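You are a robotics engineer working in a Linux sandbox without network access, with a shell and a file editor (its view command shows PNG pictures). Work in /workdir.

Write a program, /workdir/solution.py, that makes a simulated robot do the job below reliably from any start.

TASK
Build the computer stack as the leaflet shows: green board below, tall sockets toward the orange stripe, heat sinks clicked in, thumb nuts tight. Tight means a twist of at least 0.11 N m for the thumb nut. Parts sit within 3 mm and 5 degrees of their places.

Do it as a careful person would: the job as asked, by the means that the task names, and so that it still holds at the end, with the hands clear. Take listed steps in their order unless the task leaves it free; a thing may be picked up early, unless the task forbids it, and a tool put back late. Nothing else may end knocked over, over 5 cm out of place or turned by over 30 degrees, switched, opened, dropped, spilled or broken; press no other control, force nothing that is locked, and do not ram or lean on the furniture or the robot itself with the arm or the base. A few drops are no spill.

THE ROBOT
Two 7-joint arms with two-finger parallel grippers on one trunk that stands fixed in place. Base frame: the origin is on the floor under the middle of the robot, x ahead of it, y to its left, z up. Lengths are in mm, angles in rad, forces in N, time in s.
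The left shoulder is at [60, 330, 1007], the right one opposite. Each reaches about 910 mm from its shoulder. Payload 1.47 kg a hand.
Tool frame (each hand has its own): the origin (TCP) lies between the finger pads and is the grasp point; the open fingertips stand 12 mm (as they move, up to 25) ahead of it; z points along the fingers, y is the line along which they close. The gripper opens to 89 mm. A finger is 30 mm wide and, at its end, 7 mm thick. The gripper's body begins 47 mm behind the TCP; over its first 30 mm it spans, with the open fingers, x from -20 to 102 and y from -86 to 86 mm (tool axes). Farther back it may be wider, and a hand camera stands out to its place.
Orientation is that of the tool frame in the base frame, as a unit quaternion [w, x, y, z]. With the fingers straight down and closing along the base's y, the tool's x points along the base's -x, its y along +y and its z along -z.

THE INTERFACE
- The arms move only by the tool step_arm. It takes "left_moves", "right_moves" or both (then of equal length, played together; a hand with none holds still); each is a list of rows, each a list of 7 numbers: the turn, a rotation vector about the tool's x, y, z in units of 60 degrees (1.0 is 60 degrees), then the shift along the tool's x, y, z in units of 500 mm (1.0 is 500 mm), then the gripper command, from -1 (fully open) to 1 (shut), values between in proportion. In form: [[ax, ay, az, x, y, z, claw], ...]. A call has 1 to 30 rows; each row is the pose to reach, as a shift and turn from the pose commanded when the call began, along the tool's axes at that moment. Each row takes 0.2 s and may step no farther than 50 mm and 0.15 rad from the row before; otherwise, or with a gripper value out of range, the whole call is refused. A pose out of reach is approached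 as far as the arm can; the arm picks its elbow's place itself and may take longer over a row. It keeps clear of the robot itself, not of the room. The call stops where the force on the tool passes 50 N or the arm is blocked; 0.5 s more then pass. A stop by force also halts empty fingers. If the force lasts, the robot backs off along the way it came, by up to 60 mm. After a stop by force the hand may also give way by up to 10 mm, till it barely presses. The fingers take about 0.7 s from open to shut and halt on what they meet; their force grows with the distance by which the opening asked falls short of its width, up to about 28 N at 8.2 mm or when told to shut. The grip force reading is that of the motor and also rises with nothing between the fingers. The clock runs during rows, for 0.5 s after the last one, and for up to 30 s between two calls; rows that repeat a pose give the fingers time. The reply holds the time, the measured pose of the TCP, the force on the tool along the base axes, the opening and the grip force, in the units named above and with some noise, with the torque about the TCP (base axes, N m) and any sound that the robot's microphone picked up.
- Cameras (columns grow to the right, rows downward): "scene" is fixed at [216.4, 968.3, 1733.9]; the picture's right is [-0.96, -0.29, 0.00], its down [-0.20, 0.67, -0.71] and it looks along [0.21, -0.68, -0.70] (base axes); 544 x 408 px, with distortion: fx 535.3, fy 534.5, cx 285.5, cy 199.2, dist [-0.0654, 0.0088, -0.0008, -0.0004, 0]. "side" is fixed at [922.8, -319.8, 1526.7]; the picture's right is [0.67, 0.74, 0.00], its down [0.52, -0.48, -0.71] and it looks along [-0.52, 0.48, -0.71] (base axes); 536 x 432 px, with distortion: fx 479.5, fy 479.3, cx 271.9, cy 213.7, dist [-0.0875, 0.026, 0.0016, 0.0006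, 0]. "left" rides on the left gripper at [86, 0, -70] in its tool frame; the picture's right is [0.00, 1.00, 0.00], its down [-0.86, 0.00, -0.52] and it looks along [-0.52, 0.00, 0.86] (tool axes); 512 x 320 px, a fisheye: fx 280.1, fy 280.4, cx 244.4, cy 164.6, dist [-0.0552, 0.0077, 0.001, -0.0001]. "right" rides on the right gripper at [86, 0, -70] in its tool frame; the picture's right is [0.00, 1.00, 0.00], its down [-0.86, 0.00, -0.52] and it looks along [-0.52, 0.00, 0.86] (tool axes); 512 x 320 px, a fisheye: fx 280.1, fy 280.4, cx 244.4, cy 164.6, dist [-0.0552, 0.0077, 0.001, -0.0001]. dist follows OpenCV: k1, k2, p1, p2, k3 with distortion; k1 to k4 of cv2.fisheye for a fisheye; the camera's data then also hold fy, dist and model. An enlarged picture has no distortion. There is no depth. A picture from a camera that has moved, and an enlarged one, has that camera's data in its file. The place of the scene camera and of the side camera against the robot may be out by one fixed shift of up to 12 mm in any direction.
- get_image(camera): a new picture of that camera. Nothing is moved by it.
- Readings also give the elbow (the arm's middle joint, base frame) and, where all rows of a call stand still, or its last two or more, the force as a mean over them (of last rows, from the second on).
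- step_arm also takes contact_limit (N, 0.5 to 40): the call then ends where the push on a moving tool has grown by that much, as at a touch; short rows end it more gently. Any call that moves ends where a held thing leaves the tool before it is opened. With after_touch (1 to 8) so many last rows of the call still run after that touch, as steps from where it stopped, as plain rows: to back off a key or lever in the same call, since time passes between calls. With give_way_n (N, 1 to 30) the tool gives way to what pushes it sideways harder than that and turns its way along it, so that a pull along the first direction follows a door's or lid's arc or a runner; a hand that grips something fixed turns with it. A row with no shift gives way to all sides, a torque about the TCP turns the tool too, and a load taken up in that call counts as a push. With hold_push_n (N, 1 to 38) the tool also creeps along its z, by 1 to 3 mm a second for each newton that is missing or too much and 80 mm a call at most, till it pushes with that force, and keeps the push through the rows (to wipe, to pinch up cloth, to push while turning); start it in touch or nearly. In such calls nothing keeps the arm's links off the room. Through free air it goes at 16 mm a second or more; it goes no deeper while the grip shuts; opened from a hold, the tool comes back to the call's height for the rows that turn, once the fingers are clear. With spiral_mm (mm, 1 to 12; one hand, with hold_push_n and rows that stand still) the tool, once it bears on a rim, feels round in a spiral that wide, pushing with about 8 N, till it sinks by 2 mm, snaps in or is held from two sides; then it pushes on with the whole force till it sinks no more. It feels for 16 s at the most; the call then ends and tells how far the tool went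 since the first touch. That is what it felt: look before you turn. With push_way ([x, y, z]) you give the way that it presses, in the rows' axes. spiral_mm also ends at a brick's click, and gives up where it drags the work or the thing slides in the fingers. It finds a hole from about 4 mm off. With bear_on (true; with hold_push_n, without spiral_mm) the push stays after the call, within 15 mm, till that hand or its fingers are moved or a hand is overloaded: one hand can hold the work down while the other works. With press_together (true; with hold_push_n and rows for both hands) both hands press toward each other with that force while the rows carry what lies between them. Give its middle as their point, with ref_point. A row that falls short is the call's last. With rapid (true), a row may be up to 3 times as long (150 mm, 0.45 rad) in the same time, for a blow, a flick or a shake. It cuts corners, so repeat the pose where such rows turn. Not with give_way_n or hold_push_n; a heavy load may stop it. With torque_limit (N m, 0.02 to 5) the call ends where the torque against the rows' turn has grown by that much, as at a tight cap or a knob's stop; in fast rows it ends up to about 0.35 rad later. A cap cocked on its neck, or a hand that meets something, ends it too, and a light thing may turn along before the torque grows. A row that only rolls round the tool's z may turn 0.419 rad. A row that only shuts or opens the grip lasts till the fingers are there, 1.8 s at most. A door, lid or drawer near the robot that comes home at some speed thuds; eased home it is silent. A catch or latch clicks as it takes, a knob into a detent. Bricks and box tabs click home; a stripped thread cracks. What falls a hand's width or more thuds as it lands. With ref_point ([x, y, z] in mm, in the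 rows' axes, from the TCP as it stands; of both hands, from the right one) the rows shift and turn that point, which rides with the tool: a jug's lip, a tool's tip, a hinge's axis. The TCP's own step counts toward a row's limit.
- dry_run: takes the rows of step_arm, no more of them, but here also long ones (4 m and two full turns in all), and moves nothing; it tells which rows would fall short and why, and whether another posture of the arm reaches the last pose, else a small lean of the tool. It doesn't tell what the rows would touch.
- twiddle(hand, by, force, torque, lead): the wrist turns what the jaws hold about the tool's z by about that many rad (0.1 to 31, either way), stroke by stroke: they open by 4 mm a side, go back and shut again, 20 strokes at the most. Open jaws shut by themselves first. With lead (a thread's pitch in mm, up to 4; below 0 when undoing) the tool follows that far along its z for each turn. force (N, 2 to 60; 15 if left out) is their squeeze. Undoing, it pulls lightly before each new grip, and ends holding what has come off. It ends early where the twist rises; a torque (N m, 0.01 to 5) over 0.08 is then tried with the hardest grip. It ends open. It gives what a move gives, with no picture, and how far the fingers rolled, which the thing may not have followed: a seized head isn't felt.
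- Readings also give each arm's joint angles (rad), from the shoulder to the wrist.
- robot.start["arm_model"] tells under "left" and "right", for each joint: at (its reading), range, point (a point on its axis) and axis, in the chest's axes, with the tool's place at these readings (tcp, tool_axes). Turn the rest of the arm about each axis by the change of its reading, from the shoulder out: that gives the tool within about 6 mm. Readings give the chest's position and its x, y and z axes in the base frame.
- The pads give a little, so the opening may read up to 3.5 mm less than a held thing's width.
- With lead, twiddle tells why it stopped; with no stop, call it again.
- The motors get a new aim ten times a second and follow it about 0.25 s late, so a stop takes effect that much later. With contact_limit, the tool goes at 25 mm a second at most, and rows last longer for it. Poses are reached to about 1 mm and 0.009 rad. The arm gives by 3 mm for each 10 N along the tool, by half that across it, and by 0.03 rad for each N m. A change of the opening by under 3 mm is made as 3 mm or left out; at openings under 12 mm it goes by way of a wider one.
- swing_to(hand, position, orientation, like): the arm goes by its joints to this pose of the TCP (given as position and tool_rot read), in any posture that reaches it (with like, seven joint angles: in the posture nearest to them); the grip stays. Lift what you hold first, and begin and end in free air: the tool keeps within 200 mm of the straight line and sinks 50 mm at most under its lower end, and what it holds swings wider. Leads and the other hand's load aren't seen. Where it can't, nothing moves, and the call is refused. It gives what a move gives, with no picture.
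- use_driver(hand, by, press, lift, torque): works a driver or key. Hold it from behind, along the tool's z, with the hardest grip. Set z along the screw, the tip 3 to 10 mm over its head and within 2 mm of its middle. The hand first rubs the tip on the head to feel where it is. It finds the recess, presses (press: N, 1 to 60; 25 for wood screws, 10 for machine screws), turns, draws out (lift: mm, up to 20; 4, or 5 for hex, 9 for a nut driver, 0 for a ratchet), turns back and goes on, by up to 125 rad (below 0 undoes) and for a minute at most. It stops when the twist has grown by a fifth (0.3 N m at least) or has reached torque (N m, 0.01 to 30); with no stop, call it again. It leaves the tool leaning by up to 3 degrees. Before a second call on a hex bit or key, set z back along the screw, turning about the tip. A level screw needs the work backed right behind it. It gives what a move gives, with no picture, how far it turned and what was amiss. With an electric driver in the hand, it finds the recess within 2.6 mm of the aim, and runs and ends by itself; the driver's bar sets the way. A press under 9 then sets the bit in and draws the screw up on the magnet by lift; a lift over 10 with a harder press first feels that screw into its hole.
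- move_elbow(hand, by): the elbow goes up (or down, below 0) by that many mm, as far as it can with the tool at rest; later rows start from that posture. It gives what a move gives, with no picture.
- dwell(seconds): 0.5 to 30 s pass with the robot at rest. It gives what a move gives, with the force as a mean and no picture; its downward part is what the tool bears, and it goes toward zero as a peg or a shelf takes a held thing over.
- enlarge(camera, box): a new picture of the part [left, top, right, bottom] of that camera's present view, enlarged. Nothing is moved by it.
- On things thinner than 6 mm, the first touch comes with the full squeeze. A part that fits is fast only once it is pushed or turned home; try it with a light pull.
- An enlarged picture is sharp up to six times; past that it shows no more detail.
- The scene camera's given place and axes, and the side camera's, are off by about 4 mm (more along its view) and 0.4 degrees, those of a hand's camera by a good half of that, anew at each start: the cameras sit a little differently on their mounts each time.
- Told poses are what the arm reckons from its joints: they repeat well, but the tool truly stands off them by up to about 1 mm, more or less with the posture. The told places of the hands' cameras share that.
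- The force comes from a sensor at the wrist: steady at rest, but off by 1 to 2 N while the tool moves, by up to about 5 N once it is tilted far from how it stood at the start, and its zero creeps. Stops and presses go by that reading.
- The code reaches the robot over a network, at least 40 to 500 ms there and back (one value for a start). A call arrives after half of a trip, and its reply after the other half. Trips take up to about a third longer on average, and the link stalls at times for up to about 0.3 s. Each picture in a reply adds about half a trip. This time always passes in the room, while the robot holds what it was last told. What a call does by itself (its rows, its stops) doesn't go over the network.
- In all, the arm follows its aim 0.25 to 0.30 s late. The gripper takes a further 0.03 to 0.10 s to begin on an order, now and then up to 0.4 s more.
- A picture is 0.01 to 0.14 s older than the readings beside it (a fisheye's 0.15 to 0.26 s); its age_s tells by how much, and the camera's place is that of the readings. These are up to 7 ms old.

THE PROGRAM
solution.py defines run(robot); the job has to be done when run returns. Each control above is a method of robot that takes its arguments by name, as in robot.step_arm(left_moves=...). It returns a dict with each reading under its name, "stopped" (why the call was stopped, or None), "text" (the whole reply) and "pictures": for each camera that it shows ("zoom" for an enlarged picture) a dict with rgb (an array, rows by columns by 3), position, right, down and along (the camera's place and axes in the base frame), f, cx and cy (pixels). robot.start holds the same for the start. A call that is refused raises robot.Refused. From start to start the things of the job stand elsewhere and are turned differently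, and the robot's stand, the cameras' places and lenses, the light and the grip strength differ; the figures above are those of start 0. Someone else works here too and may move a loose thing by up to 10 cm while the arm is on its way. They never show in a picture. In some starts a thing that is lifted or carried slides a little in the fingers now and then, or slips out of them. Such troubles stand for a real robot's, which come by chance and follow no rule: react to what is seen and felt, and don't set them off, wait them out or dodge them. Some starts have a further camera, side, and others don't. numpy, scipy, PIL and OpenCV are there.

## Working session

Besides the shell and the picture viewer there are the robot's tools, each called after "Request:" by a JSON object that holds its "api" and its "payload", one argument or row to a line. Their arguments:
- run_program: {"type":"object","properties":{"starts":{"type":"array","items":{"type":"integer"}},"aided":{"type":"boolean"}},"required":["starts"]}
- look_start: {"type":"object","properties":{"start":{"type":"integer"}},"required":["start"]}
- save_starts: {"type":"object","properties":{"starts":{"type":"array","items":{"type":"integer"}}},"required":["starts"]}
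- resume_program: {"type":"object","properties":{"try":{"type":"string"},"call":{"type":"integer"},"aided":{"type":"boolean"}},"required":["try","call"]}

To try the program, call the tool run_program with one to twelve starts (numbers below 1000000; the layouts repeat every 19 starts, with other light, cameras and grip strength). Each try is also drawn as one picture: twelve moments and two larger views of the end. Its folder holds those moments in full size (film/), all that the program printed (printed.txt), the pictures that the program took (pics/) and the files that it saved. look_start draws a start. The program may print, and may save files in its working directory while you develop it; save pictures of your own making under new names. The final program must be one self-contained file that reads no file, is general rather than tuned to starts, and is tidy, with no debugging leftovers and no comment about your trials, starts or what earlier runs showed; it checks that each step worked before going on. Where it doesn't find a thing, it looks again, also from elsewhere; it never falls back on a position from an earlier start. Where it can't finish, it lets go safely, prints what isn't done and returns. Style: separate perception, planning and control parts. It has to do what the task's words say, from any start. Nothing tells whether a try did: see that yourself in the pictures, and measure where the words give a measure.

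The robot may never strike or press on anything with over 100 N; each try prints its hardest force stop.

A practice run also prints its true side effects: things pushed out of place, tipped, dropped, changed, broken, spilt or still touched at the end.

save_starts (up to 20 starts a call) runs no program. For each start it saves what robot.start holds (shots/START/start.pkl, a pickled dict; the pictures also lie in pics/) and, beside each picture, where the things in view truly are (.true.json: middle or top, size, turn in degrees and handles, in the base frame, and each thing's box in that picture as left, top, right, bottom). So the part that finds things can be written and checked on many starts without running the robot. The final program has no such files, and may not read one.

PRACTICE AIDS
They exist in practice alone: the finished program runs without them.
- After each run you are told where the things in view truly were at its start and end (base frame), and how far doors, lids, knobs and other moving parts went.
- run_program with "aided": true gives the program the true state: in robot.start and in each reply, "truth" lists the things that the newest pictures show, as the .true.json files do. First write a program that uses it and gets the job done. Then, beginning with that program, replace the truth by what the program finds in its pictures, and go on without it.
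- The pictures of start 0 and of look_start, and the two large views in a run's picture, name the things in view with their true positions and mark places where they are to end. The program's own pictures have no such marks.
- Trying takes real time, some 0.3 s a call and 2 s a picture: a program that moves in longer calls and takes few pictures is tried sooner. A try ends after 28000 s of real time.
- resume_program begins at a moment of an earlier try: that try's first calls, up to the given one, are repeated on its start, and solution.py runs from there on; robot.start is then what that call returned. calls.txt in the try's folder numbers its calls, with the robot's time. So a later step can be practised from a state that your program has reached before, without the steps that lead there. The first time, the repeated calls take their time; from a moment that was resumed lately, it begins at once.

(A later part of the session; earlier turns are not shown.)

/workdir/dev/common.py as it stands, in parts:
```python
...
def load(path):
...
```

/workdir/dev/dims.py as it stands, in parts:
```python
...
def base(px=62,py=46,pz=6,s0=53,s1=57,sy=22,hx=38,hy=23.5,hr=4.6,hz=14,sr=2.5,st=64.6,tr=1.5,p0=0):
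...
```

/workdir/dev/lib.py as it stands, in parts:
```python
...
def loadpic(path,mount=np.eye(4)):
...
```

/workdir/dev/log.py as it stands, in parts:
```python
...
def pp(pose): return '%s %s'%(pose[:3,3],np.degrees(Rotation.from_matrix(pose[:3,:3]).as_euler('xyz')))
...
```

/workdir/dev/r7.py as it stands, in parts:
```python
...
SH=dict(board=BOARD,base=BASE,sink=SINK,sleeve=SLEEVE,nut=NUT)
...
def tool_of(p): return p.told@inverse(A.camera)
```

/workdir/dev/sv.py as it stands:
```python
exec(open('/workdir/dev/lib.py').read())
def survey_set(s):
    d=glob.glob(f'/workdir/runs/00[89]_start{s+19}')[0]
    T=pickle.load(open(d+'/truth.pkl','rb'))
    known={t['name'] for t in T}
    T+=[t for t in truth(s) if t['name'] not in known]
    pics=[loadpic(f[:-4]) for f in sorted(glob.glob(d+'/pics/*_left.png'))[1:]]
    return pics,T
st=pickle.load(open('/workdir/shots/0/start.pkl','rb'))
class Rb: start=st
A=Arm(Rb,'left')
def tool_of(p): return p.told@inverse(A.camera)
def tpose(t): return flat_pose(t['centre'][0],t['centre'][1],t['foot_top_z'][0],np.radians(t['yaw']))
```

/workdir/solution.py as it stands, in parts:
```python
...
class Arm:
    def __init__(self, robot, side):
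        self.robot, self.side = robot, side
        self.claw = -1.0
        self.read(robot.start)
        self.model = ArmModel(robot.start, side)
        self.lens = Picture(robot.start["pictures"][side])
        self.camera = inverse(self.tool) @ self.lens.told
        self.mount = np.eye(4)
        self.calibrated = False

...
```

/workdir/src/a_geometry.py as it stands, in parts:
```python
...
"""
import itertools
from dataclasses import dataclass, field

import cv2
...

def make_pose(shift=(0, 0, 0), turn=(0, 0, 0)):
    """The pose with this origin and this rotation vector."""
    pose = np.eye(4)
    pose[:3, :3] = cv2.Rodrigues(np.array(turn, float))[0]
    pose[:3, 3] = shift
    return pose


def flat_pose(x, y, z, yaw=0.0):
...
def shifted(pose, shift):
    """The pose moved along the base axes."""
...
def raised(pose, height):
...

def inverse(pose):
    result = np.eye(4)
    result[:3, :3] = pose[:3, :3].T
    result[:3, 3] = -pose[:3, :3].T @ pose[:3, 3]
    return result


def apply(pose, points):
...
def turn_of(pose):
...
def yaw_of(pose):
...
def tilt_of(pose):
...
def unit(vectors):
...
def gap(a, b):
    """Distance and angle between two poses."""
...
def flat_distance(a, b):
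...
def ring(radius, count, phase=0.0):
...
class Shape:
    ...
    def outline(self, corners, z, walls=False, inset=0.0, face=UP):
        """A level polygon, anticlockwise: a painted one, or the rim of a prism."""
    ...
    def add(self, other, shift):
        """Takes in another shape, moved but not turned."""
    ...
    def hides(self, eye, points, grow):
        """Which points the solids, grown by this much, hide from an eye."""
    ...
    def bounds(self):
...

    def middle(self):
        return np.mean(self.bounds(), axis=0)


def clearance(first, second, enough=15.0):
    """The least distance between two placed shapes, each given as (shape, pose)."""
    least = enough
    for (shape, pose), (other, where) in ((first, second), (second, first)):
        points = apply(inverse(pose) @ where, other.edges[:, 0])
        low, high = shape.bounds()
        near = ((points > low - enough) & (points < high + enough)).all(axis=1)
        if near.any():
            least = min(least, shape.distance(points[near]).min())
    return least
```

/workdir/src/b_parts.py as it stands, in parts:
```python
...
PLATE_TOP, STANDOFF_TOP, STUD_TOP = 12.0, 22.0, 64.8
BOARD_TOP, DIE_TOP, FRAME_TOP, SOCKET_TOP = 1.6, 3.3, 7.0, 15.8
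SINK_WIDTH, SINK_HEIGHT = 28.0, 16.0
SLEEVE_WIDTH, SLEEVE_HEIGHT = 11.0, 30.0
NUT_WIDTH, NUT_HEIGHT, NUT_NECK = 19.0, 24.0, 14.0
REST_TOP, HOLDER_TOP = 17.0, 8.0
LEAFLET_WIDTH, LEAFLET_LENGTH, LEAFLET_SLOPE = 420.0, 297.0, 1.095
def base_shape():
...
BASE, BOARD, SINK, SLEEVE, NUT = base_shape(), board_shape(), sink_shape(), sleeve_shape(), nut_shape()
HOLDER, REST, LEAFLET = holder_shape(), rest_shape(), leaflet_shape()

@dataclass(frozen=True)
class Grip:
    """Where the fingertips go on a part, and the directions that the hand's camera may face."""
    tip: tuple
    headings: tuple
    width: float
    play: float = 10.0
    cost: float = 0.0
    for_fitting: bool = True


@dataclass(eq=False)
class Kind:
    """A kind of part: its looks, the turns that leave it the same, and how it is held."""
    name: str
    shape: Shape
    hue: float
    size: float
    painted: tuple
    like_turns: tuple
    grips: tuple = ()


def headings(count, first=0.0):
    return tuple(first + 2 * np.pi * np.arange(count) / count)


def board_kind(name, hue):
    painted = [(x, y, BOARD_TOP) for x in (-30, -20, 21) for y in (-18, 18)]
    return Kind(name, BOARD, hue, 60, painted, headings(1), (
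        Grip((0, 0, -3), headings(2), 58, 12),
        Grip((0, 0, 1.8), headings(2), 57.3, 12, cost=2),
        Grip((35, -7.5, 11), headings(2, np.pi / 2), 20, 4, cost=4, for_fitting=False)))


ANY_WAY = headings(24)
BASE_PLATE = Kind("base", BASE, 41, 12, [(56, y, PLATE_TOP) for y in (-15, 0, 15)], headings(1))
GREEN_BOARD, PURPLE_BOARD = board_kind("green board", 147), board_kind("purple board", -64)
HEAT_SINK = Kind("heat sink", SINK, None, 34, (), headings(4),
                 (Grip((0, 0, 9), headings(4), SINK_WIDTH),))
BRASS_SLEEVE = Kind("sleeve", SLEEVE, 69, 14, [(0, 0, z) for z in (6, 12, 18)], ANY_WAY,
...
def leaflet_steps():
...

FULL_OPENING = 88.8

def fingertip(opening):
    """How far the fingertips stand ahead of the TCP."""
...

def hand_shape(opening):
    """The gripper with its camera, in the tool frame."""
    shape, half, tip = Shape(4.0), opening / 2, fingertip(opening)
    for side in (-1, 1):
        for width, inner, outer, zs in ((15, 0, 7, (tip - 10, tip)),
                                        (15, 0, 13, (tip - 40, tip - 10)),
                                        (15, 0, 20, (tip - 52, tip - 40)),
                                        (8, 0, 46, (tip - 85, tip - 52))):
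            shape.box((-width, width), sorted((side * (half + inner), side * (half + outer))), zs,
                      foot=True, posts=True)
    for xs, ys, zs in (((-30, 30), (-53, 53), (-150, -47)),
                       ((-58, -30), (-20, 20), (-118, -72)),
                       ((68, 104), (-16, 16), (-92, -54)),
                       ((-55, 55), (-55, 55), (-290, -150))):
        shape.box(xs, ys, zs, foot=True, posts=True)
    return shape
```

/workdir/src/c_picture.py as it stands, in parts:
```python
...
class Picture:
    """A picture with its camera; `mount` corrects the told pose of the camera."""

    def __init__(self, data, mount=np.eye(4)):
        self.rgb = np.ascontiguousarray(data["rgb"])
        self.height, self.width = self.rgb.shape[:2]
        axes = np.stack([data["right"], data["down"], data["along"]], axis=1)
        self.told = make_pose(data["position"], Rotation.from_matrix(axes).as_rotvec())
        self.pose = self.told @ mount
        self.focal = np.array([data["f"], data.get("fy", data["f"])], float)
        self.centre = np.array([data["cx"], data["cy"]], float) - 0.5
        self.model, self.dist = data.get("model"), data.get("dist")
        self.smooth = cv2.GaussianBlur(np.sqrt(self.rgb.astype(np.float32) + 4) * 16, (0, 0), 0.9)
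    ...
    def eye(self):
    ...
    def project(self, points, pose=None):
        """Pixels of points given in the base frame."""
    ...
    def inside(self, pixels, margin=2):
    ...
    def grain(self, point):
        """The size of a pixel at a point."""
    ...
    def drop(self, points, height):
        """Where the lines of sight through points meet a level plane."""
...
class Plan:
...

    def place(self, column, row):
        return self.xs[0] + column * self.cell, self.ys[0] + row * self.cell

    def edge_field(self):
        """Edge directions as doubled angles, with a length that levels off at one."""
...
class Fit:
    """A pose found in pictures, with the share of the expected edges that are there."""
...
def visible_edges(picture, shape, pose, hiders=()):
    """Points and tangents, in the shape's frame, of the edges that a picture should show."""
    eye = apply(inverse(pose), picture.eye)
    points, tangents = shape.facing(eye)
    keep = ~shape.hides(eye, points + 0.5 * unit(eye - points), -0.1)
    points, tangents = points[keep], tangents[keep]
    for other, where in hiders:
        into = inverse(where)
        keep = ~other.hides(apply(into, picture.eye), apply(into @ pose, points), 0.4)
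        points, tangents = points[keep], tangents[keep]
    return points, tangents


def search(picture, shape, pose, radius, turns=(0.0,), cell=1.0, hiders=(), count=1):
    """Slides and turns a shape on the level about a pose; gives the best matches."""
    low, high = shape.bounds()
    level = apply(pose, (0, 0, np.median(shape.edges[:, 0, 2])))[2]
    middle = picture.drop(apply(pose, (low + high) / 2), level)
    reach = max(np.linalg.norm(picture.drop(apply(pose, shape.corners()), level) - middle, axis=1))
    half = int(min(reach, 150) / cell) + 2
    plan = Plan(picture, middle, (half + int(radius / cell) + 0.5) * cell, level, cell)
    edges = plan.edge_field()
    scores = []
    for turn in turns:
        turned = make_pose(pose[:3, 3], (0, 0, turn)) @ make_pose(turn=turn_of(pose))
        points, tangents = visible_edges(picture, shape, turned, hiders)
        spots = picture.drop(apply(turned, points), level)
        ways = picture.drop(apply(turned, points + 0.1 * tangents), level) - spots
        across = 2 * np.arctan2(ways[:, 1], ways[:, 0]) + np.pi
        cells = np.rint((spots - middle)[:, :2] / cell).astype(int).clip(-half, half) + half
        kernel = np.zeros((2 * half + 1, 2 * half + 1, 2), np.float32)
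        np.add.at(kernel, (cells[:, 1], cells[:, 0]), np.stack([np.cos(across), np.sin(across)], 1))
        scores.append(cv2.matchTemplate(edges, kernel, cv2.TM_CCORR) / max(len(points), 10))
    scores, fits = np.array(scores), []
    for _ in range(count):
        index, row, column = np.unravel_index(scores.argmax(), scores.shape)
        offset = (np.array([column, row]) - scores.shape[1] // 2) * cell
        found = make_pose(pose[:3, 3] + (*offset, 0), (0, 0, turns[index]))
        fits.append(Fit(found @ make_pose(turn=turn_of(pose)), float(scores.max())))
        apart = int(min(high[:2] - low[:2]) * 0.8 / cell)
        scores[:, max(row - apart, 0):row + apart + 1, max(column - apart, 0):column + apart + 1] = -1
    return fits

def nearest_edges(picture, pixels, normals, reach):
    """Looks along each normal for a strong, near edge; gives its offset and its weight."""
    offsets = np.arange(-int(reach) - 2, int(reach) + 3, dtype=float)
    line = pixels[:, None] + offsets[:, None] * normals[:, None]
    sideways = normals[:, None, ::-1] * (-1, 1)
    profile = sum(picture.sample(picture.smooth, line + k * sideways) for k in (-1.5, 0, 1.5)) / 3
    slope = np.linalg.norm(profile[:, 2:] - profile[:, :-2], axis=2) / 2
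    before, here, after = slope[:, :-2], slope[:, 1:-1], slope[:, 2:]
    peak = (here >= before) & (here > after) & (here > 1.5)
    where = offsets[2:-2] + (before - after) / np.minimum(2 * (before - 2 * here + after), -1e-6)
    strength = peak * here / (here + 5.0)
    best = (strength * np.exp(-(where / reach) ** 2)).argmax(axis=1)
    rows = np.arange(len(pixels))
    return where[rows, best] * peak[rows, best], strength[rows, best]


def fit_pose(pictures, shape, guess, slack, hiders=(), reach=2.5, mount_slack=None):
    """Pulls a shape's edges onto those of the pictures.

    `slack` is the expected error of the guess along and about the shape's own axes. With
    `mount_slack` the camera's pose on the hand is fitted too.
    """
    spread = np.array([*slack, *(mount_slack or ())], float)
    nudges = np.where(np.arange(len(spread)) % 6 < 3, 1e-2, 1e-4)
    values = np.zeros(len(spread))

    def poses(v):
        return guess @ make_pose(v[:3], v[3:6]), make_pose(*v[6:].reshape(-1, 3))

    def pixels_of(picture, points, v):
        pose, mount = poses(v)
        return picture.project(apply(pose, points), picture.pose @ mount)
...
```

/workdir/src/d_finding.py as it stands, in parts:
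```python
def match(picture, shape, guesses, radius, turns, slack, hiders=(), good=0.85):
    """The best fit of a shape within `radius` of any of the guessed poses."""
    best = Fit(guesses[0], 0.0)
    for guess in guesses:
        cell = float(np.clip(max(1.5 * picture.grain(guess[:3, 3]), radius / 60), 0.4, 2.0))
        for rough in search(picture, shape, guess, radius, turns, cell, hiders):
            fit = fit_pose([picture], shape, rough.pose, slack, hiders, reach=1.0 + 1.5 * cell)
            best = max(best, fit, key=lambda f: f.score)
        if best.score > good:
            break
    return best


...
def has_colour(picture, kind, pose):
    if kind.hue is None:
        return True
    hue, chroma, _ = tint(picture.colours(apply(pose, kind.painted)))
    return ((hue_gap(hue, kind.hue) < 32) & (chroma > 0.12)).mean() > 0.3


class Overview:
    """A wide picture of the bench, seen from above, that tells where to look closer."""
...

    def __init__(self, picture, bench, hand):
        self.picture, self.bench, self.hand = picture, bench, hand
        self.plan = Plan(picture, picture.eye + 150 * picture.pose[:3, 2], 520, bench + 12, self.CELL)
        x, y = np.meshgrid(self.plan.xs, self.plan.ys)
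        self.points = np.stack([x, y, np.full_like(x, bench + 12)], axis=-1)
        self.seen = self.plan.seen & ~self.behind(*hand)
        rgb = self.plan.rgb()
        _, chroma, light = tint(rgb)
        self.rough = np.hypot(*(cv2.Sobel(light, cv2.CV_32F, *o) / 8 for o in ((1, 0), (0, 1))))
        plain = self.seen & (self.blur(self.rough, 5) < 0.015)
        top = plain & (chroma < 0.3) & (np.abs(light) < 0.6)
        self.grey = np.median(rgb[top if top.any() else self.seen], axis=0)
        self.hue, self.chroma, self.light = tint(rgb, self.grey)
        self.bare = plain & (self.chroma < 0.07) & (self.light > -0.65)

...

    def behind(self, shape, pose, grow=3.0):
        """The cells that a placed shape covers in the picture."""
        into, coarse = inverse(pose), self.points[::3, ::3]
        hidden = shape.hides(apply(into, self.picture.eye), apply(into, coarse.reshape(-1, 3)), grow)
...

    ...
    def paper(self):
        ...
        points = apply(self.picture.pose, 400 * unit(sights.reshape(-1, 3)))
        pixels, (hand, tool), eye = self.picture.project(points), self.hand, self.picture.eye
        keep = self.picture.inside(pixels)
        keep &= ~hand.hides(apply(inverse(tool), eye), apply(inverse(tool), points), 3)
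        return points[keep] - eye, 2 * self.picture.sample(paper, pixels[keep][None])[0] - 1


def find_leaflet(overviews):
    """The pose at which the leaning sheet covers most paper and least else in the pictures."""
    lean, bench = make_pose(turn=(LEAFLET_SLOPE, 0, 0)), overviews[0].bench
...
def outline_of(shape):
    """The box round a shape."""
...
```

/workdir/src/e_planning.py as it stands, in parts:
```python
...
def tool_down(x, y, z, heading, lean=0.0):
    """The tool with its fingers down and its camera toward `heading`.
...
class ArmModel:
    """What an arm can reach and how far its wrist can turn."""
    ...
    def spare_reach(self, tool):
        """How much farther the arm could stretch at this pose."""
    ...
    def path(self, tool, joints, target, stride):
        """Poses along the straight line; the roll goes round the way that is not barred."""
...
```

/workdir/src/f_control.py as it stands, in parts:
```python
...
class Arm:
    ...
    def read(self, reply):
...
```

```bash
cd /workdir; grep -v "^roll" runs/007_start0/printed.txt | cut -c1-190 | sed -n '1,44p'; echo ...; grep -v "^roll" runs/007_start0/printed.txt | cut -c1-420 | tail -48 | head -32
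```

```text
[432.16 106.01 739.3 ] [ -0.02  -0.01 138.47] 0.7986996749187297 [ 1.42  0.91 -2.54] [-0.01 -0.01  0.14]
find  [387. 251. 757.] [  0.   0. -92.] 0.0
     39.4 left play 5 {'contact_limit': 5} z [387.1 250.5 774.8] F [-0.6  0.   0. ] T [-0.01 -0.08  0.  ] w 69.9  {}
find  [387. 251. 757.] [  0.   0. -92.] 0.0
shut 58.1 27.9 [ 0.5 -0.3  0.7]
held [ 0.35 -0.11 18.  ] [ 179.67   -0.16 -179.94]
lifted [-0.3 -0.1 -0.5]
find  [387.4 251.4 796.9] [  0.   0. -92.] 0.0
held [ 0.35 -0.11 18.  ] [ 179.67   -0.16 -179.94]
find  [431.57 106.52 829.1 ] [  0.33   0.04 138.  ] 0.0
held [ 0.35 -0.11 18.  ] [ 179.67   -0.16 -179.94]
find base [432. 106. 740.] [  0.   0. 138.] 0.0
at entry [-0.21  0.07 44.8 ] [0.29 0.15 0.  ]
     62.8 left play 18 {'contact_limit': 6} z [431.9 106.  789.7] F [-0.2 -0.3 -0.2] T [ 0.04 -0.02  0.  ] w 58.1  {}
     65.3 left play 6 {'contact_limit': 6} z [432.4 106.4 779.8] F [ 0.  -0.3  0.5] T [ 0.01 -0.03  0.  ] w 58.1 stopped in row 6 (left hand): the force on the tool changed by as much as was
down [-0.32 -0.54 -0.2 ] [ 0.12 -0.04 -0.15]
find  [432. 106. 762.] [  0.   0. 138.] 0.0
board in base [ 0.  0. 22.] [0. 0. 0.]
find  [512. -11. 740.] [  0.   0. 131.] 0.0
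     79.4 left play 5 {'contact_limit': 5} z [511.6 -11.7 772. ] F [-0.3 -0.3  0.4] T [ 0.05 -0.04  0.  ] w 40.0  {}
find  [512. -11. 740.] [  0.   0. 131.] 0.0
shut 28.1 28.1 [ 0.  -0.1  0.2]
held [ 0.15  0.24 32.3 ] [-179.88   -0.32  -89.89]
lifted [-0.4 -0.1 -0.1]
find  [512.02 -11.96 779.9 ] [  0.04   0.11 131.  ] 0.0
held [ 0.15  0.24 32.3 ] [-179.88   -0.32  -89.89]
find  [432.16 106.72 793.7 ] [ 0.07 -0.19 47.94] 0.0
held [ 0.15  0.24 32.3 ] [-179.88   -0.32  -89.89]
find base [432. 106. 740.] [  0.   0. 138.] 0.0
at entry [-0.02 -0.1   5.8 ] [ 0.07 -0.19 -0.06]
     98.0 left play 4 {'contact_limit': 6} z [431.9 105.6 799.6] F [-0.3  0.1  0. ] T [ 0.   -0.03  0.  ] w 28.1 stopped in row 4 (left hand): the force on the tool changed by as much as was
down [-0.31 -0.37  2.  ] [ 0.07 -0.19 -0.06]
     100.6 left play 8 {'hold_push_n': 10} z [432.2 105.7 799.1] F [-3.7  3.2 11.1] T [ 0.1   0.02 -0.03] w 28.1  {}
push [-0.27 -0.48  1.5 ] [0.16 0.22 0.05]
     103.0 left play 8 {'hold_push_n': 18} z [432.4 106.  798.7] F [-6.2  4.8 17.9] T [ 0.15  0.14 -0.05] w 28.1  {}
push [ 0.09 -0.42  1.1 ] [0.16 0.22 0.05]
     105.4 left play 8 {'hold_push_n': 26} z [432.3 106.1 797.6] F [-11.    6.5  26. ] T [ 0.13  0.17 -0.01] w 28.1  {'heard': 'snap'}
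push [ 0.04 -0.31  0.  ] [0.12 0.32 0.2 ]
[-2.8  2.3  9.2]
find  [432.  106.  765.3] [ 0.  0. 48.] 0.0
sink in base [ 0.   0.  25.3] [  0.   0. -90.]
find  [434. -23. 748.] [0. 0. 0.] 0.0
     120.0 left play 4 {'contact_limit': 5} z [433.7 -22.8 791.7] F [-0.4 -0.2  0.4] T [ 0.02 -0.05  0.  ] w 22.7  {}
find  [434. -23. 748.] [0. 0. 0.] 0.0
...
     505.7 left twiddle 0 1 z [385.8 114.3 837.2] F [-0.2 -0.3  0.2] T [ 0.06 -0.01  0.01] w 28.9 the twist at the wrist rose to the torque asked for {'fingers rolled': 11.484, 'strokes': 6}
nut [-1.36  0.67  0.6 ] [  -0.25    0.17 -133.52] -1.581
find  [385.6  114.93 795.8 ] [  -0.25    0.17 -133.52] 0.0
find base [432. 106. 740.] [  0.   0. 138.] 0.0
find  [398. -76. 748.] [0. 0. 0.] 0.0
     520.5 left play 5 {'contact_limit': 5} z [397.5 -75.6 789.8] F [-0.1 -0.7  0.2] T [0.12 0.02 0.01] w 32.1  {}
find  [398. -76. 748.] [0. 0. 0.] 0.0
shut 18.9 28.7 [ 0.1  0.2 -0.1]
held [ 0.51 -0.6  41.  ] [-179.89   -0.01    9.98]
lifted [-0.1 -0.4  0.1]
find  [397.5 -76.1 788.3] [0. 0. 0.] 0.0
held [ 0.51 -0.6  41.  ] [-179.89   -0.01    9.98]
find  [445.2   62.18 829.8 ] [ 0.11  0.01 -0.23] 0.0
held [ 0.51 -0.6  41.  ] [-179.89   -0.01    9.98]
find base [432. 106. 740.] [  0.   0. 138.] 0.0
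at entry [-0.33 -0.49 11.3 ] [ 0.11  0.01 -0.11]
     546.2 left play 7 {'contact_limit': 6} z [445.1  61.2 845.3] F [-0.2  0.   0.6] T [0.05 0.   0.01] w 18.9 stopped in row 5 (left hand): the force on the tool changed by as much as was asked; the commanded pose now li {'stopped in row 5 (left hand)': "the force on the tool changed by as much as was asked; the commanded pose now lies on the row's line, as far along as the tool got"}
down [ 0.68 -0.51  9.1 ] [-0.33 -0.15 -0.23]
t: 549.6
left_position: [444.6, 57.1, 847.7]
left_tool_rot: [0.009, 1.0, -0.005, 0.001]
left_ft_force: [-0.8, 0.0, -0.4]
left_torque: [0.07, -0.1, 0.01]
left_width: 0.0
left_grasp_force: 22.2
left_joint angles: [0.394, 0.169, 0.222, 2.213, -0.035, 0.752, 0.628]
left_elbow: [147.9, 281.1, 1287.2]
right_position: [349.9, -400.2, 1050.0]
right_tool_rot: [0.003, 0.706, 0.708, 0.0]
right_ft_force: [-0.6, 0.6, 0.9]
right_torque: [-0.11, -0.11, 0.01]
right_width: 88.8
```

```bash
cd /workdir && cat > /tmp/a.py <<'E'
exec(open('/workdir/dev/r7.py').read())
M=make_pose([1.34,1.02,-2.84],np.radians([-0.03,0.01,0.18]))
for i,(f,k,P) in enumerate(S):
    if k=='base' or 22<i<32: continue
    p=loadpic(f,M); rnd=k in('sleeve','nut')
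    w=dict(board=58,sink=28,sleeve=11,nut=19)[k]
    H=[(hand_shape(w+4),tool_of(p))]
    a=match(p,SH[k],[P],3,(0,),[1,1,.05,.003,.003,1e-4 if rnd else .03],H)
    b=fit_pose([p],SH[k],a.pose,[3,3,3,.05,.05,1e-4 if rnd else .05],H,reach=1.5)
    print(i,k,'%3.0f'%np.linalg.norm(p.eye-P[:3,3]),'%.2f %.2f'%(a.score,b.score),pp(inverse(a.pose)@b.pose),'%.3f'%p.grain(P[:3,3]))
E
python3 /tmp/a.py; grep -n "twiddle" runs/007_start0/calls.txt | cut -c1-200; grep -n "rolled\|strokes" runs/007_start0/printed.txt | cut -c1-300
```

```text
0 board 158 0.93 0.93 [ 0.27 -0.02 -0.41] [ 0.02 -0.17  0.01] 0.204
1 board 125 0.94 0.93 [ 0.14 -0.01 -0.16] [ 0.02 -0.1   0.01] 0.243
2 board 125 0.92 0.93 [ 0.18 -0.01 -0.21] [-0.02 -0.11  0.  ] 0.242
3 board 126 0.89 0.89 [ 0.01 -0.   -0.01] [-0.06  0.01 -0.01] 0.243
5 board 173 0.89 0.91 [ 0.32  0.01 -0.57] [ 0.04 -0.28  0.02] 0.207
6 sink 170 0.94 0.94 [-0.02  0.06 -0.19] [-0.22  0.09  0.01] 0.095
7 sink 136 0.96 0.96 [-0.01  0.8  -0.76] [0.26 0.06 0.04] 0.101
8 sink 137 0.83 0.87 [-0.09  1.1  -0.97] [0.71 0.38 0.22] 0.100
9 sink 137 0.89 0.91 [-0.08  0.89 -0.77] [0.65 0.34 0.18] 0.100
11 sink 183 0.94 0.94 [-0.04  0.14 -0.23] [0.03 0.16 0.04] 0.096
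12 sleeve 179 0.99 0.99 [0.43 0.05 0.89] [-0.16  0.32 -0.  ] 0.094
13 sleeve 145 0.99 0.99 [0.84 0.13 1.23] [-0.17  0.65 -0.  ] 0.099
14 sleeve 146 0.96 0.97 [ 0.62 -0.09  0.85] [-0.79  0.37 -0.  ] 0.100
15 sleeve 145 0.89 0.96 [-0.3  -0.3  -0.34] [-0.76 -0.05  0.  ] 0.100
17 sleeve 180 0.99 0.99 [0.57 0.06 1.14] [-0.19  0.34 -0.  ] 0.094
18 sleeve 145 0.99 0.98 [0.57 0.09 0.93] [-0.12  0.66 -0.  ] 0.099
19 sleeve 145 0.84 0.97 [0.19 0.49 0.38] [1.23 0.45 0.  ] 0.099
20 sleeve 145 0.82 0.94 [-0.23  0.36 -0.15] [1.01 0.23 0.  ] 0.099
22 sleeve 179 0.99 0.99 [0.67 0.09 1.34] [-0.15  0.41 -0.  ] 0.094
32 board 157 0.93 0.93 [ 0.31 -0.02 -0.46] [-0.   -0.17  0.  ] 0.203
33 board 125 0.94 0.94 [ 0.19 -0.01 -0.22] [ 0.02 -0.11  0.01] 0.244
34 board 125 0.91 0.92 [ 0.27 -0.04 -0.31] [-0.15 -0.15 -0.04] 0.243
35 board 126 0.89 0.89 [-0.   -0.01 -0.  ] [-0.11  0.02 -0.03] 0.244
37 board 173 0.90 0.91 [ 0.3  -0.   -0.55] [ 0.01 -0.23  0.01] 0.207
38 sink 170 0.94 0.95 [ 0.19  0.03 -0.37] [0.11 0.15 0.02] 0.095
39 sink 136 0.99 0.99 [ 0.47  0.01 -0.53] [0.1  0.04 0.04] 0.100
40 sink 137 0.87 0.90 [ 1.2  -0.   -1.17] [ 0.1  -0.39 -0.06] 0.100
41 sink 137 0.87 0.90 [ 1.17  0.03 -1.13] [ 0.18 -0.43  0.12] 0.100
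43 sink 182 0.94 0.94 [ 0.19  0.07 -0.36] [0.26 0.05 0.06] 0.095
44 nut 178 1.00 1.00 [ 0.17 -0.03  0.18] [-0.14 -0.19  0.  ] 0.096
45 nut 144 0.95 0.97 [-0.13 -0.05 -0.16] [-0.11 -0.05  0.  ] 0.103
46 nut 143 0.94 0.96 [-0.49 -0.08 -0.66] [ 0.04 -0.25 -0.  ] 0.103
47 nut 144 0.94 0.98 [-0.5  -0.02 -0.67] [ 0.23 -0.27 -0.  ] 0.103
49 nut 142 0.97 0.97 [ 0.34  0.12 -0.57] [0.17 0.38 0.  ] 0.102
50 nut 143 0.97 0.97 [ 0.33 -0.02  0.29] [-0.23 -0.24  0.  ] 0.103
51 nut 143 0.97 0.96 [-0.27 -0.06 -0.46] [-0.05 -0.42  0.  ] 0.103
53 nut 178 0.98 0.98 [ 0.   -0.05 -0.08] [-0.12 -0.18  0.  ] 0.097
54 nut 143 0.98 0.98 [-0.08 -0.06 -0.13] [-0.14 -0.1   0.  ] 0.103
55 nut 143 1.00 0.99 [ 0.19 -0.02  0.14] [-0.13 -0.21  0.  ] 0.104
56 nut 143 0.97 0.97 [-0.04  0.02 -0.13] [ 0.14 -0.24 -0.  ] 0.104
58 nut 149 0.18 0.18 [ 0.03 -0.2  -0.36] [-0.55 -0.41  0.  ] 0.096
59 nut 143 0.21 0.20 [-0.29  0.02 -0.63] [ 0.42 -0.54 -0.  ] 0.104
233:233 379.8 s twiddle
235:235 450.4 s twiddle
237:237 505.7 s twiddle
269:269 549.6 s twiddle
271:271 552.4 s twiddle
181:fingers rolled: 6.283
182:strokes: 3
185:     450.4 left twiddle 0 1 z [385.9 114.2 838.4] F [ 0.2 -0.3  0. ] T [0.05 0.05 0.01] w 28.9  {'fingers rolled': 19.199, 'strokes': 7}
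188:     505.7 left twiddle 0 1 z [385.8 114.3 837.2] F [-0.2 -0.3  0.2] T [ 0.06 -0.01  0.01] w 28.9 the twist at the wrist rose to the torque asked for {'fingers rolled': 11.484, 'strokes': 6}
228:fingers rolled: 0.175
229:strokes: 1
232:     552.4 left twiddle 0 1 z [444.2  57.1 848.2] F [-0.2 -0.5  0.1] T [ 0.09 -0.02  0.01] w 0.0 the jaws are shut, and hold nothing {'stops so far': '1, the hardest at 50 N', 'fingers rolled': 0.0, 'strokes': 0}
```

```bash
cd /workdir && cat dev/e7.py; cut -c1-200 runs/011_start0/printed.txt | head -40; sed -n 165,184p runs/007_start0/printed.txt | cut -c1-200 | tail -8
```

```text
def run(robot):
    import pickle
    L=Arm(robot,'left')
    cmd=L.tool.copy(); out=[]
    def go(poses,tag,**o):
        nonlocal cmd
        steps=[inverse(cmd)@p for p in poses]
        rows=[[*(turn_of(s)/(np.pi/3)),*(s[:3,3]/500),-1.0] for s in steps]
        L.call('step_arm',left_moves=np.array(rows).tolist(),**o); cmd=poses[-1]
        out.append((tag,cmd,L.tool,L.joints))
    def mv(t,tag,stride=30,**o):
        P=L.model.path(cmd,L.joints,t,stride)+[t]
        for i in range(0,len(P),18): go(P[i:i+18],tag,**o)
    T=tool_down(450,60,900,1.0); mv(T,'first')
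    for k in range(3): go([T]*2,'still')
    for k in range(12): go([shifted(T,(0.2*(k+1),0,0))],'x')
    for k in range(12): go([shifted(T,(2.4,0.2*(k+1),0))],'y')
    for k in range(12): go([shifted(T,(2.4,2.4,-0.5*(k+1)))],'z')
    for k in range(4):
        mv(raised(T,20),'up',10); mv(T,'back',10)
    for k in range(3):
        mv(raised(T,8),'up8',10); mv(T,'guard',2,contact_limit=6)
    pickle.dump(out,open('out.pkl','wb'))
right_joint angles: [0.674, -0.827, -0.611, 2.334, -0.44, 1.536, -1.326]
right_elbow: [-67.0, -470.0, 1237.0]
chest position: [0.1, 0.1, 1006.9]
chest axes: [[1.0, 0.0, 0.0], [0.0, 1.0, 0.0], [0.0, 0.0, 1.0]]
fingers rolled: 6.283
strokes: 3
nut [-0.1   0.54  4.1 ] [   0.14   -0.33 -179.89]
find  [386.96 114.26 800.2 ] [0. 0. 0.] 0.0
```

```bash
cd /workdir && ls runs/011_start0; cat > /tmp/a.py <<'E'
exec(open('/workdir/dev/lib.py').read())
o=pickle.load(open('/workdir/runs/011_start0/out.pkl','rb'))
T=o[0][1]
for tag,c,t,j in o: print(tag,(c[:3,3]-T[:3,3]),(t[:3,3]-c[:3,3]),np.degrees(turn_of(t@inverse(c))))
E
python3 /tmp/a.py
```

```text
calls.txt
film
film.png
out.pkl
pics
printed.txt
solution.py
first [0. 0. 0.] [ 0.04 -0.12 -0.08] [ 0.03  0.22 -0.13]
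first [  3.04 -29.92 -51.08] [ 0.3  0.1 -0.4] [-0.01  0.26 -0.17]
still [  3.04 -29.92 -51.08] [ 0.4  0.1 -0.2] [-0.01  0.26 -0.32]
still [  3.04 -29.92 -51.08] [ 0.4  0.1 -0.2] [-0.01  0.26 -0.32]
still [  3.04 -29.92 -51.08] [ 0.4  0.1 -0.2] [-0.01  0.26 -0.32]
x [  3.24 -29.92 -51.08] [ 0.2  0.1 -0.2] [-0.01  0.26 -0.32]
x [  3.44 -29.92 -51.08] [ 0.   0.1 -0.2] [-0.01  0.26 -0.32]
x [  3.64 -29.92 -51.08] [-0.2  0.1 -0.2] [-0.01  0.26 -0.32]
x [  3.84 -29.92 -51.08] [ 0.7 -0.5  0.1] [-0.01  0.26 -0.32]
x [  4.04 -29.92 -51.08] [ 0.4 -0.5  0. ] [-0.01  0.26 -0.32]
x [  4.24 -29.92 -51.08] [ 0.2 -0.5  0. ] [-0.01  0.26 -0.32]
x [  4.44 -29.92 -51.08] [ 0.  -0.5  0. ] [-0.01  0.26 -0.32]
x [  4.64 -29.92 -51.08] [-0.2 -0.5  0. ] [-0.01  0.26 -0.32]
x [  4.84 -29.92 -51.08] [-0.4 -0.5  0. ] [-0.01  0.26 -0.32]
x [  5.04 -29.92 -51.08] [ 0.2 -0.5  0. ] [-0.01  0.26 -0.32]
x [  5.24 -29.92 -51.08] [-0.1 -0.6  0. ] [-0.01  0.26 -0.32]
x [  5.44 -29.92 -51.08] [-0.3 -0.6  0. ] [-0.01  0.26 -0.32]
y [  5.44 -29.72 -51.08] [-0.3 -0.8  0. ] [-0.01  0.26 -0.32]
y [  5.44 -29.52 -51.08] [-0.3 -1.   0. ] [-0.01  0.26 -0.32]
y [  5.44 -29.32 -51.08] [ 0.9 -0.8  0.1] [-0.01  0.26 -0.32]
y [  5.44 -29.12 -51.08] [ 0.4  0.1 -0.1] [-0.01  0.26 -0.32]
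y [  5.44 -28.92 -51.08] [ 0.4 -0.2  0.1] [-0.01  0.26 -0.32]
y [  5.44 -28.72 -51.08] [ 0.4 -0.4  0. ] [-0.01  0.26 -0.32]
y [  5.44 -28.52 -51.08] [ 0.4 -0.6  0. ] [-0.01  0.26 -0.32]
y [  5.44 -28.32 -51.08] [ 0.4 -0.8  0.1] [-0.01  0.26 -0.32]
y [  5.44 -28.12 -51.08] [ 0.3  0.  -0.2] [-0.01  0.26 -0.32]
y [  5.44 -27.92 -51.08] [ 0.3 -0.3 -0.1] [-0.01  0.26 -0.32]
y [  5.44 -27.72 -51.08] [ 0.3 -0.5 -0.1] [-0.01  0.26 -0.32]
y [  5.44 -27.52 -51.08] [ 0.3 -0.7 -0.1] [-0.01  0.26 -0.32]
z [  5.44 -27.52 -51.58] [ 0.3 -0.7  0.4] [-0.01  0.26 -0.32]
z [  5.44 -27.52 -52.08] [ 0.2 -0.6 -0.2] [-0.01  0.26 -0.32]
z [  5.44 -27.52 -52.58] [ 0.2 -0.6  0.4] [-0.01  0.26 -0.32]
z [  5.44 -27.52 -53.08] [ 0.4 -0.6 -0.2] [-0.01  0.26 -0.32]
z [  5.44 -27.52 -53.58] [ 0.4 -0.6  0.4] [-0.01  0.26 -0.32]
z [  5.44 -27.52 -54.08] [ 0.3 -0.8 -0.2] [-0.01  0.26 -0.32]
z [  5.44 -27.52 -54.58] [ 0.3 -0.8  0.4] [-0.01  0.26 -0.32]
z [  5.44 -27.52 -55.08] [ 0.3 -0.7 -0.3] [-0.01  0.26 -0.32]
z [  5.44 -27.52 -55.58] [ 0.3 -0.7  0.3] [-0.01  0.26 -0.32]
z [  5.44 -27.52 -56.08] [ 0.2 -0.9  0. ] [-0.01  0.26 -0.32]
z [  5.44 -27.52 -56.58] [ 0.3 -0.9  0.6] [-0.01  0.26 -0.32]
z [  5.44 -27.52 -57.08] [ 1.3 -0.5 -0.2] [-0.01  0.26 -0.32]
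up [  3.04 -29.92 -31.08] [ 0.3 -0.8  0.3] [-0.01  0.26 -0.32]
back [  3.04 -29.92 -51.08] [0.6 0.  0. ] [-0.01  0.26 -0.32]
up [  3.04 -29.92 -31.08] [0.6 0.  0.3] [-0.05  0.1  -0.32]
back [  3.04 -29.92 -51.08] [ 0.8 -0.2 -0.6] [-0.01  0.26 -0.32]
up [  3.04 -29.92 -31.08] [ 0.6 -0.1  0. ] [-0.01  0.26 -0.32]
back [  3.04 -29.92 -51.08] [ 0.8  0.  -0.6] [-0.01  0.26 -0.32]
up [  3.04 -29.92 -31.08] [0.6 0.2 0.2] [-0.01  0.26 -0.32]
back [  3.04 -29.92 -51.08] [ 0.8 -0.1 -0.2] [-0.01  0.26 -0.32]
up8 [  3.04 -29.92 -43.08] [ 0.9 -0.2  0.2] [-0.05  0.1  -0.32]
guard [  3.04 -29.92 -51.08] [ 0.5 -0.4 -0.4] [-0.01  0.26 -0.32]
up8 [  3.04 -29.92 -43.08] [0.6 0.1 0. ] [-0.01  0.26 -0.32]
guard [  3.04 -29.92 -51.08] [ 0.4  0.1 -0.6] [-0.01  0.26 -0.32]
up8 [  3.04 -29.92 -43.08] [ 0.3 -0.1  0.1] [-0.05  0.1  -0.32]
guard [  3.04 -29.92 -51.08] [ 0.4  0.1 -0.3] [-0.01  0.26 -0.32]
```

```bash
cd /workdir && python3 - <<'E'
s=open('src/b_parts.py').read()
a=s.index('@dataclass(frozen=True)\nclass Grip'); b=s.index('@dataclass(eq=False)\nclass Step')
new='''@dataclass(frozen=True)
class Grip:
    """Where the fingertips go on a resting part, and where the hand's camera may then face."""
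    tip: tuple
    headings: tuple
    width: float
    play: float = 10.0
    cost: float = 0.0
    for_fitting: bool = True


@dataclass(eq=False)
class Attitude:
    """A way in which a part rests, and the turn about the upright after which it looks the same."""
    period: float
    grips: tuple = ()
    lie: np.ndarray = field(default_factory=make_pose)
    quarter_turns: int = 0


@dataclass(eq=False)
class Kind:
    """A kind of thing. Its first attitude is the upright one."""
    name: str
    shape: Shape
    attitudes: tuple
    hue: float = None
    size: float = 34.0
    painted: tuple = ()
    spread: float = 14.0

    def like_turns(self):
        period = self.attitudes[0].period
        return headings(round(2 * np.pi / period) if period else 12)


def headings(count, first=0.0):
    return tuple(first + 2 * np.pi * np.arange(count) / count)


def board_kind(name, hue):
    painted = [(x, y, BOARD_TOP) for x in (-30, -20, 21) for y in (-18, 18)]
    grips = (Grip((0, 0, -3), headings(2), 58, 12),
             Grip((0, 0, 1.8), headings(2), 57.3, 12, cost=2),
             Grip((35, -7.5, 11), headings(2, np.pi / 2), 20, 4, cost=4, for_fitting=False))
    return Kind(name, BOARD, (Attitude(2 * np.pi, grips),), hue, 60, painted, 30)


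BASE_PLATE = Kind("base", BASE, (Attitude(2 * np.pi),), 41, 12,
                  [(56, y, PLATE_TOP) for y in (-15, 0, 15)], 70)
PEG_HOLDER = Kind("peg holder", HOLDER, (Attitude(np.pi),), spread=85)
BOARD_REST = Kind("board rest", REST, (Attitude(np.pi),), spread=75)
GREEN_BOARD, PURPLE_BOARD = board_kind("green board", 147), board_kind("purple board", -64)
HEAT_SINK = Kind("heat sink", SINK, (
    Attitude(np.pi / 2, (Grip((0, 0, 8), headings(4), SINK_WIDTH),
                         Grip((0, 0, 5), headings(4), SINK_WIDTH, cost=0.3))),))
BRASS_SLEEVE = Kind("sleeve", SLEEVE, (
    Attitude(0, (Grip((0, 0, 18), headings(12), SLEEVE_WIDTH),)),),
    69, 14, [(0, 0, z) for z in (6, 12, 18)])
THUMB_NUT = Kind("thumb nut", NUT, (
    Attitude(0, (Grip((0, 0, 18), headings(12), NUT_WIDTH),)),),
    8, 22, [(0, 0, z) for z in (6, 12, 15)])
STANDS = {BOARD_REST: (GREEN_BOARD, PURPLE_BOARD), PEG_HOLDER: (THUMB_NUT, BRASS_SLEEVE)}


'''
s=s[:a]+new+s[b:]
s=s.replace('FULL_OPENING = 88.8','FULL_OPENING, FINGER_WIDTH = 88.8, 30.0')
open('src/b_parts.py','w').write(s)

s=open('src/a_geometry.py').read()
s=s.replace('''def make_pose(shift=(0, 0, 0), turn=(0, 0, 0)):''','''def make_pose(shift=(0, 0, 0), turn=(0, 0, 0)):''')
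s=s.replace('''def inverse(pose):''','''def turned(pose, turn):
    """The pose turned where it stands, about the base axes."""
    result = make_pose(turn=turn) @ pose
    result[:3, 3] = pose[:3, 3]
    return result


def inverse(pose):''')
s=s.replace('''    def middle(self):
        return np.mean(self.bounds(), axis=0)
''','''    def middle(self):
        return np.mean(self.bounds(), axis=0)

    def radius(self):
        return np.linalg.norm(np.ptp(self.bounds(), axis=0)) / 2
''')
open('src/a_geometry.py','w').write(s)

s=open('src/c_picture.py').read()
s=s.replace('''    """A picture with its camera; `mount` corrects the told pose of the camera."""

    def __init__(self, data, mount=np.eye(4)):
''','''    """A picture with its camera and the hand in front of it; `mount` corrects the told pose."""

    def __init__(self, data, mount=np.eye(4), hand=()):
        self.hand = list(hand)
''')
s=s.replace('for other, where in hiders:\n        into','for other, where in (*picture.hand, *hiders):\n        into')
s=s.replace('''        turned = make_pose(pose[:3, 3], (0, 0, turn)) @ make_pose(turn=turn_of(pose))
        points, tangents = visible_edges(picture, shape, turned, hiders)
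        spots = picture.drop(apply(turned, points), level)
        ways = picture.drop(apply(turned, points + 0.1 * tangents), level) - spots
''','''        trial = turned(pose, (0, 0, turn))
        points, tangents = visible_edges(picture, shape, trial, hiders)
        spots = picture.drop(apply(trial, points), level)
        ways = picture.drop(apply(trial, points + 0.1 * tangents), level) - spots
''')
a=s.index('    scores, fits = np.array(scores), []'); b=s.index('def nearest_edges')
s=s[:a]+'''    index, row, column = np.unravel_index(np.argmax(scores), np.shape(scores))
    offset = (np.array([column, row]) - len(scores[0]) // 2) * cell
    return shifted(turned(pose, (0, 0, turns[index])), (*offset, 0))


'''+s[b:]
s=s.replace('def search(picture, shape, pose, radius, turns=(0.0,), cell=1.0, hiders=(), count=1):','def search(picture, shape, pose, radius, turns, cell, hiders):').replace('gives the best matches.','gives the pose that matches best.')
s=s.replace('level = apply(pose, (0, 0, np.median(shape.edges[:, 0, 2])))[2]','level = np.median(apply(pose, shape.edges[:, 0])[:, 2])')
s=s.replace('''    `slack` is the expected error of the guess along and about the shape's own axes. With
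    `mount_slack` the camera's pose on the hand is fitted too.
    """
    spread = np.array([*slack, *(mount_slack or ())], float)
''','''    `slack` is the expected error of the guess: sideways, in height, in tilt and in turn. With
    `mount_slack`, a shift and a turn, the camera's pose on the hand is fitted too.
    """
    spread = np.concatenate([np.repeat(slack, (2, 1, 2, 1)), np.repeat(mount_slack, 3)])
''').replace('reach=2.5, mount_slack=None','reach=2.5, mount_slack=()')
s=s.replace('return guess @ make_pose(v[:3], v[3:6]), make_pose','return shifted(turned(guess, v[3:6]), v[:3]), make_pose')
s=s.replace('''    def place(self, column, row):
        return self.xs[0] + column * self.cell, self.ys[0] + row * self.cell

''','')
open('src/c_picture.py','w').write(s)

s=open('src/d_finding.py').read()
s=s.replace('''        for rough in search(picture, shape, guess, radius, turns, cell, hiders):
            fit = fit_pose([picture], shape, rough.pose, slack, hiders, reach=1.0 + 1.5 * cell)
            best = max(best, fit, key=lambda f: f.score)
''','''        rough = search(picture, shape, guess, radius, turns, cell, hiders)
        fit = fit_pose([picture], shape, rough, slack, hiders, reach=1.0 + 1.5 * cell)
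        best = max(best, fit, key=lambda f: f.score)
''')
s=s.replace('''    def __init__(self, picture, bench, hand):
        self.picture, self.bench, self.hand = picture, bench, hand
''','''    def __init__(self, picture, bench):
        self.picture, self.bench = picture, bench
''').replace('self.seen = self.plan.seen & ~self.behind(*hand)','self.seen = self.plan.seen & ~self.behind(picture.hand)')
a=s.index('    def behind('); b=s.index('        if kind.hue is None:\n            mark')
s=s[:a]+'''    def behind(self, solids):
        """The cells that placed shapes cover in the picture."""
        coarse = self.points[1::3, 1::3]
        hidden = hidden_by(solids, self.picture.eye, coarse.reshape(-1, 3), 3.0)
        hidden = hidden.reshape(coarse.shape[:2]).astype(np.uint8)
        return cv2.resize(hidden, self.points.shape[1::-1], interpolation=cv2.INTER_NEAREST) > 0

    def spots(self, kind, count, known=()):
        """The likeliest places of a kind of part, away from the shapes already known."""
        free = self.seen & ~self.behind([(outline_of(shape), pose) for shape, pose in known])
'''+s[b:]
s=s.replace('''        pixels, (hand, tool), eye = self.picture.project(points), self.hand, self.picture.eye
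        keep = self.picture.inside(pixels)
        keep &= ~hand.hides(apply(inverse(tool), eye), apply(inverse(tool), points), 3)
''','''        pixels, eye = self.picture.project(points), self.picture.eye
        keep = self.picture.inside(pixels) & ~hidden_by(self.picture.hand, eye, points, 3.0)
''')
open('src/d_finding.py','w').write(s)

s=open('src/c_picture.py').read()
a=s.index('    points, tangents = points[keep], tangents[keep]\n    for other'); b=s.index('def search(')
s=s[:a]+'''    points, tangents = points[keep], tangents[keep]
    keep = ~hidden_by((*picture.hand, *hiders), picture.eye, apply(pose, points), 0.4)
    return points[keep], tangents[keep]


'''+s[b:]
open('src/c_picture.py','w').write(s)

s=open('src/a_geometry.py').read()
s=s.replace('''def clearance(''','''def hidden_by(solids, eye, points, grow):
    """Which points the placed shapes, each given as (shape, pose), hide from an eye."""
    hidden, sights = np.zeros(len(points), bool), unit(points - eye)
    for shape, pose in solids:
        middle = apply(pose, shape.middle()) - eye
        near = np.linalg.norm(np.cross(sights, middle), axis=1) < shape.radius() + grow
        if near.any():
            into = inverse(pose)
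            hidden[near] |= shape.hides(apply(into, eye), apply(into, points[near]), grow)
    return hidden


def clearance(''').replace('two placed shapes, each given as (shape, pose).','two placed shapes; negative where they overlap.')
open('src/a_geometry.py','w').write(s)
E
cat > src/d_scene.py <<'E'
# ======================================================================================
# Perception: what is known of the scene
# ======================================================================================

ON_LEVEL = (3.0, 0.02, 0.002, 0.05)     # slack of a thing that rests at a known height
UNSURE = (3.0, 4.0, 0.03, 0.05)         # slack of one whose height is in question


@dataclass(eq=False)
class Thing:
    kind: Kind
    attitude: Attitude
    pose: np.ndarray

    @property
    def frame(self):
        """The frame of its grips, on the surface under it."""
        return self.pose @ inverse(self.attitude.lie)

    @property
    def solid(self):
        return self.kind.shape, self.pose


class Scene:
    """The bench, the stack as far as it is built, and the things round it."""

    def __init__(self, bench):
        self.bench = bench
        self.base = None
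        self.leaflet = None
        self.fitted = []
        self.things = []
        self.overviews = []

    def seat(self, step):
        return self.base @ make_pose(step.seat)

    def of_kind(self, kind):
        return [thing for thing in self.things if thing.kind is kind]

    def fitted_solids(self):
        return [(step.kind.shape, self.seat(step)) for step in self.fitted]

    def stack_shape(self):
        shape = base_shape()
        for step in self.fitted:
            shape.add(step.kind.shape, step.seat)
        return shape

    def solids(self, but=()):
        """All that stands on the bench, as placed shapes."""
        solids = [thing.solid for thing in self.things if thing not in but]
        if self.base is not None:
            solids += [(BASE, self.base), *self.fitted_solids()]
        if self.leaflet is not None:
            solids.append((LEAFLET, self.leaflet))
        return solids

    def levels(self, point):
        """The heights at which a thing may rest; first that of the surface at this point."""
        stands = [thing for thing in self.things if thing.kind in STANDS]
        under = [self.bench + stand.kind.shape.bounds()[1][2] for stand in stands
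                 if covers(*stand.solid, point)]
        levels = [*under, self.bench, self.bench + HOLDER_TOP, self.bench + REST_TOP]
        return list(dict.fromkeys(levels))


def covers(shape, pose, point):
    """Whether a point lies over a placed shape's outline."""
    low, high = shape.bounds()
    local = apply(inverse(pose), point)
    return ((local > low) & (local < high))[:2].all()


def all_turns(kind, attitude):
    """Turns in steps that move a thing's rim by about 3 mm."""
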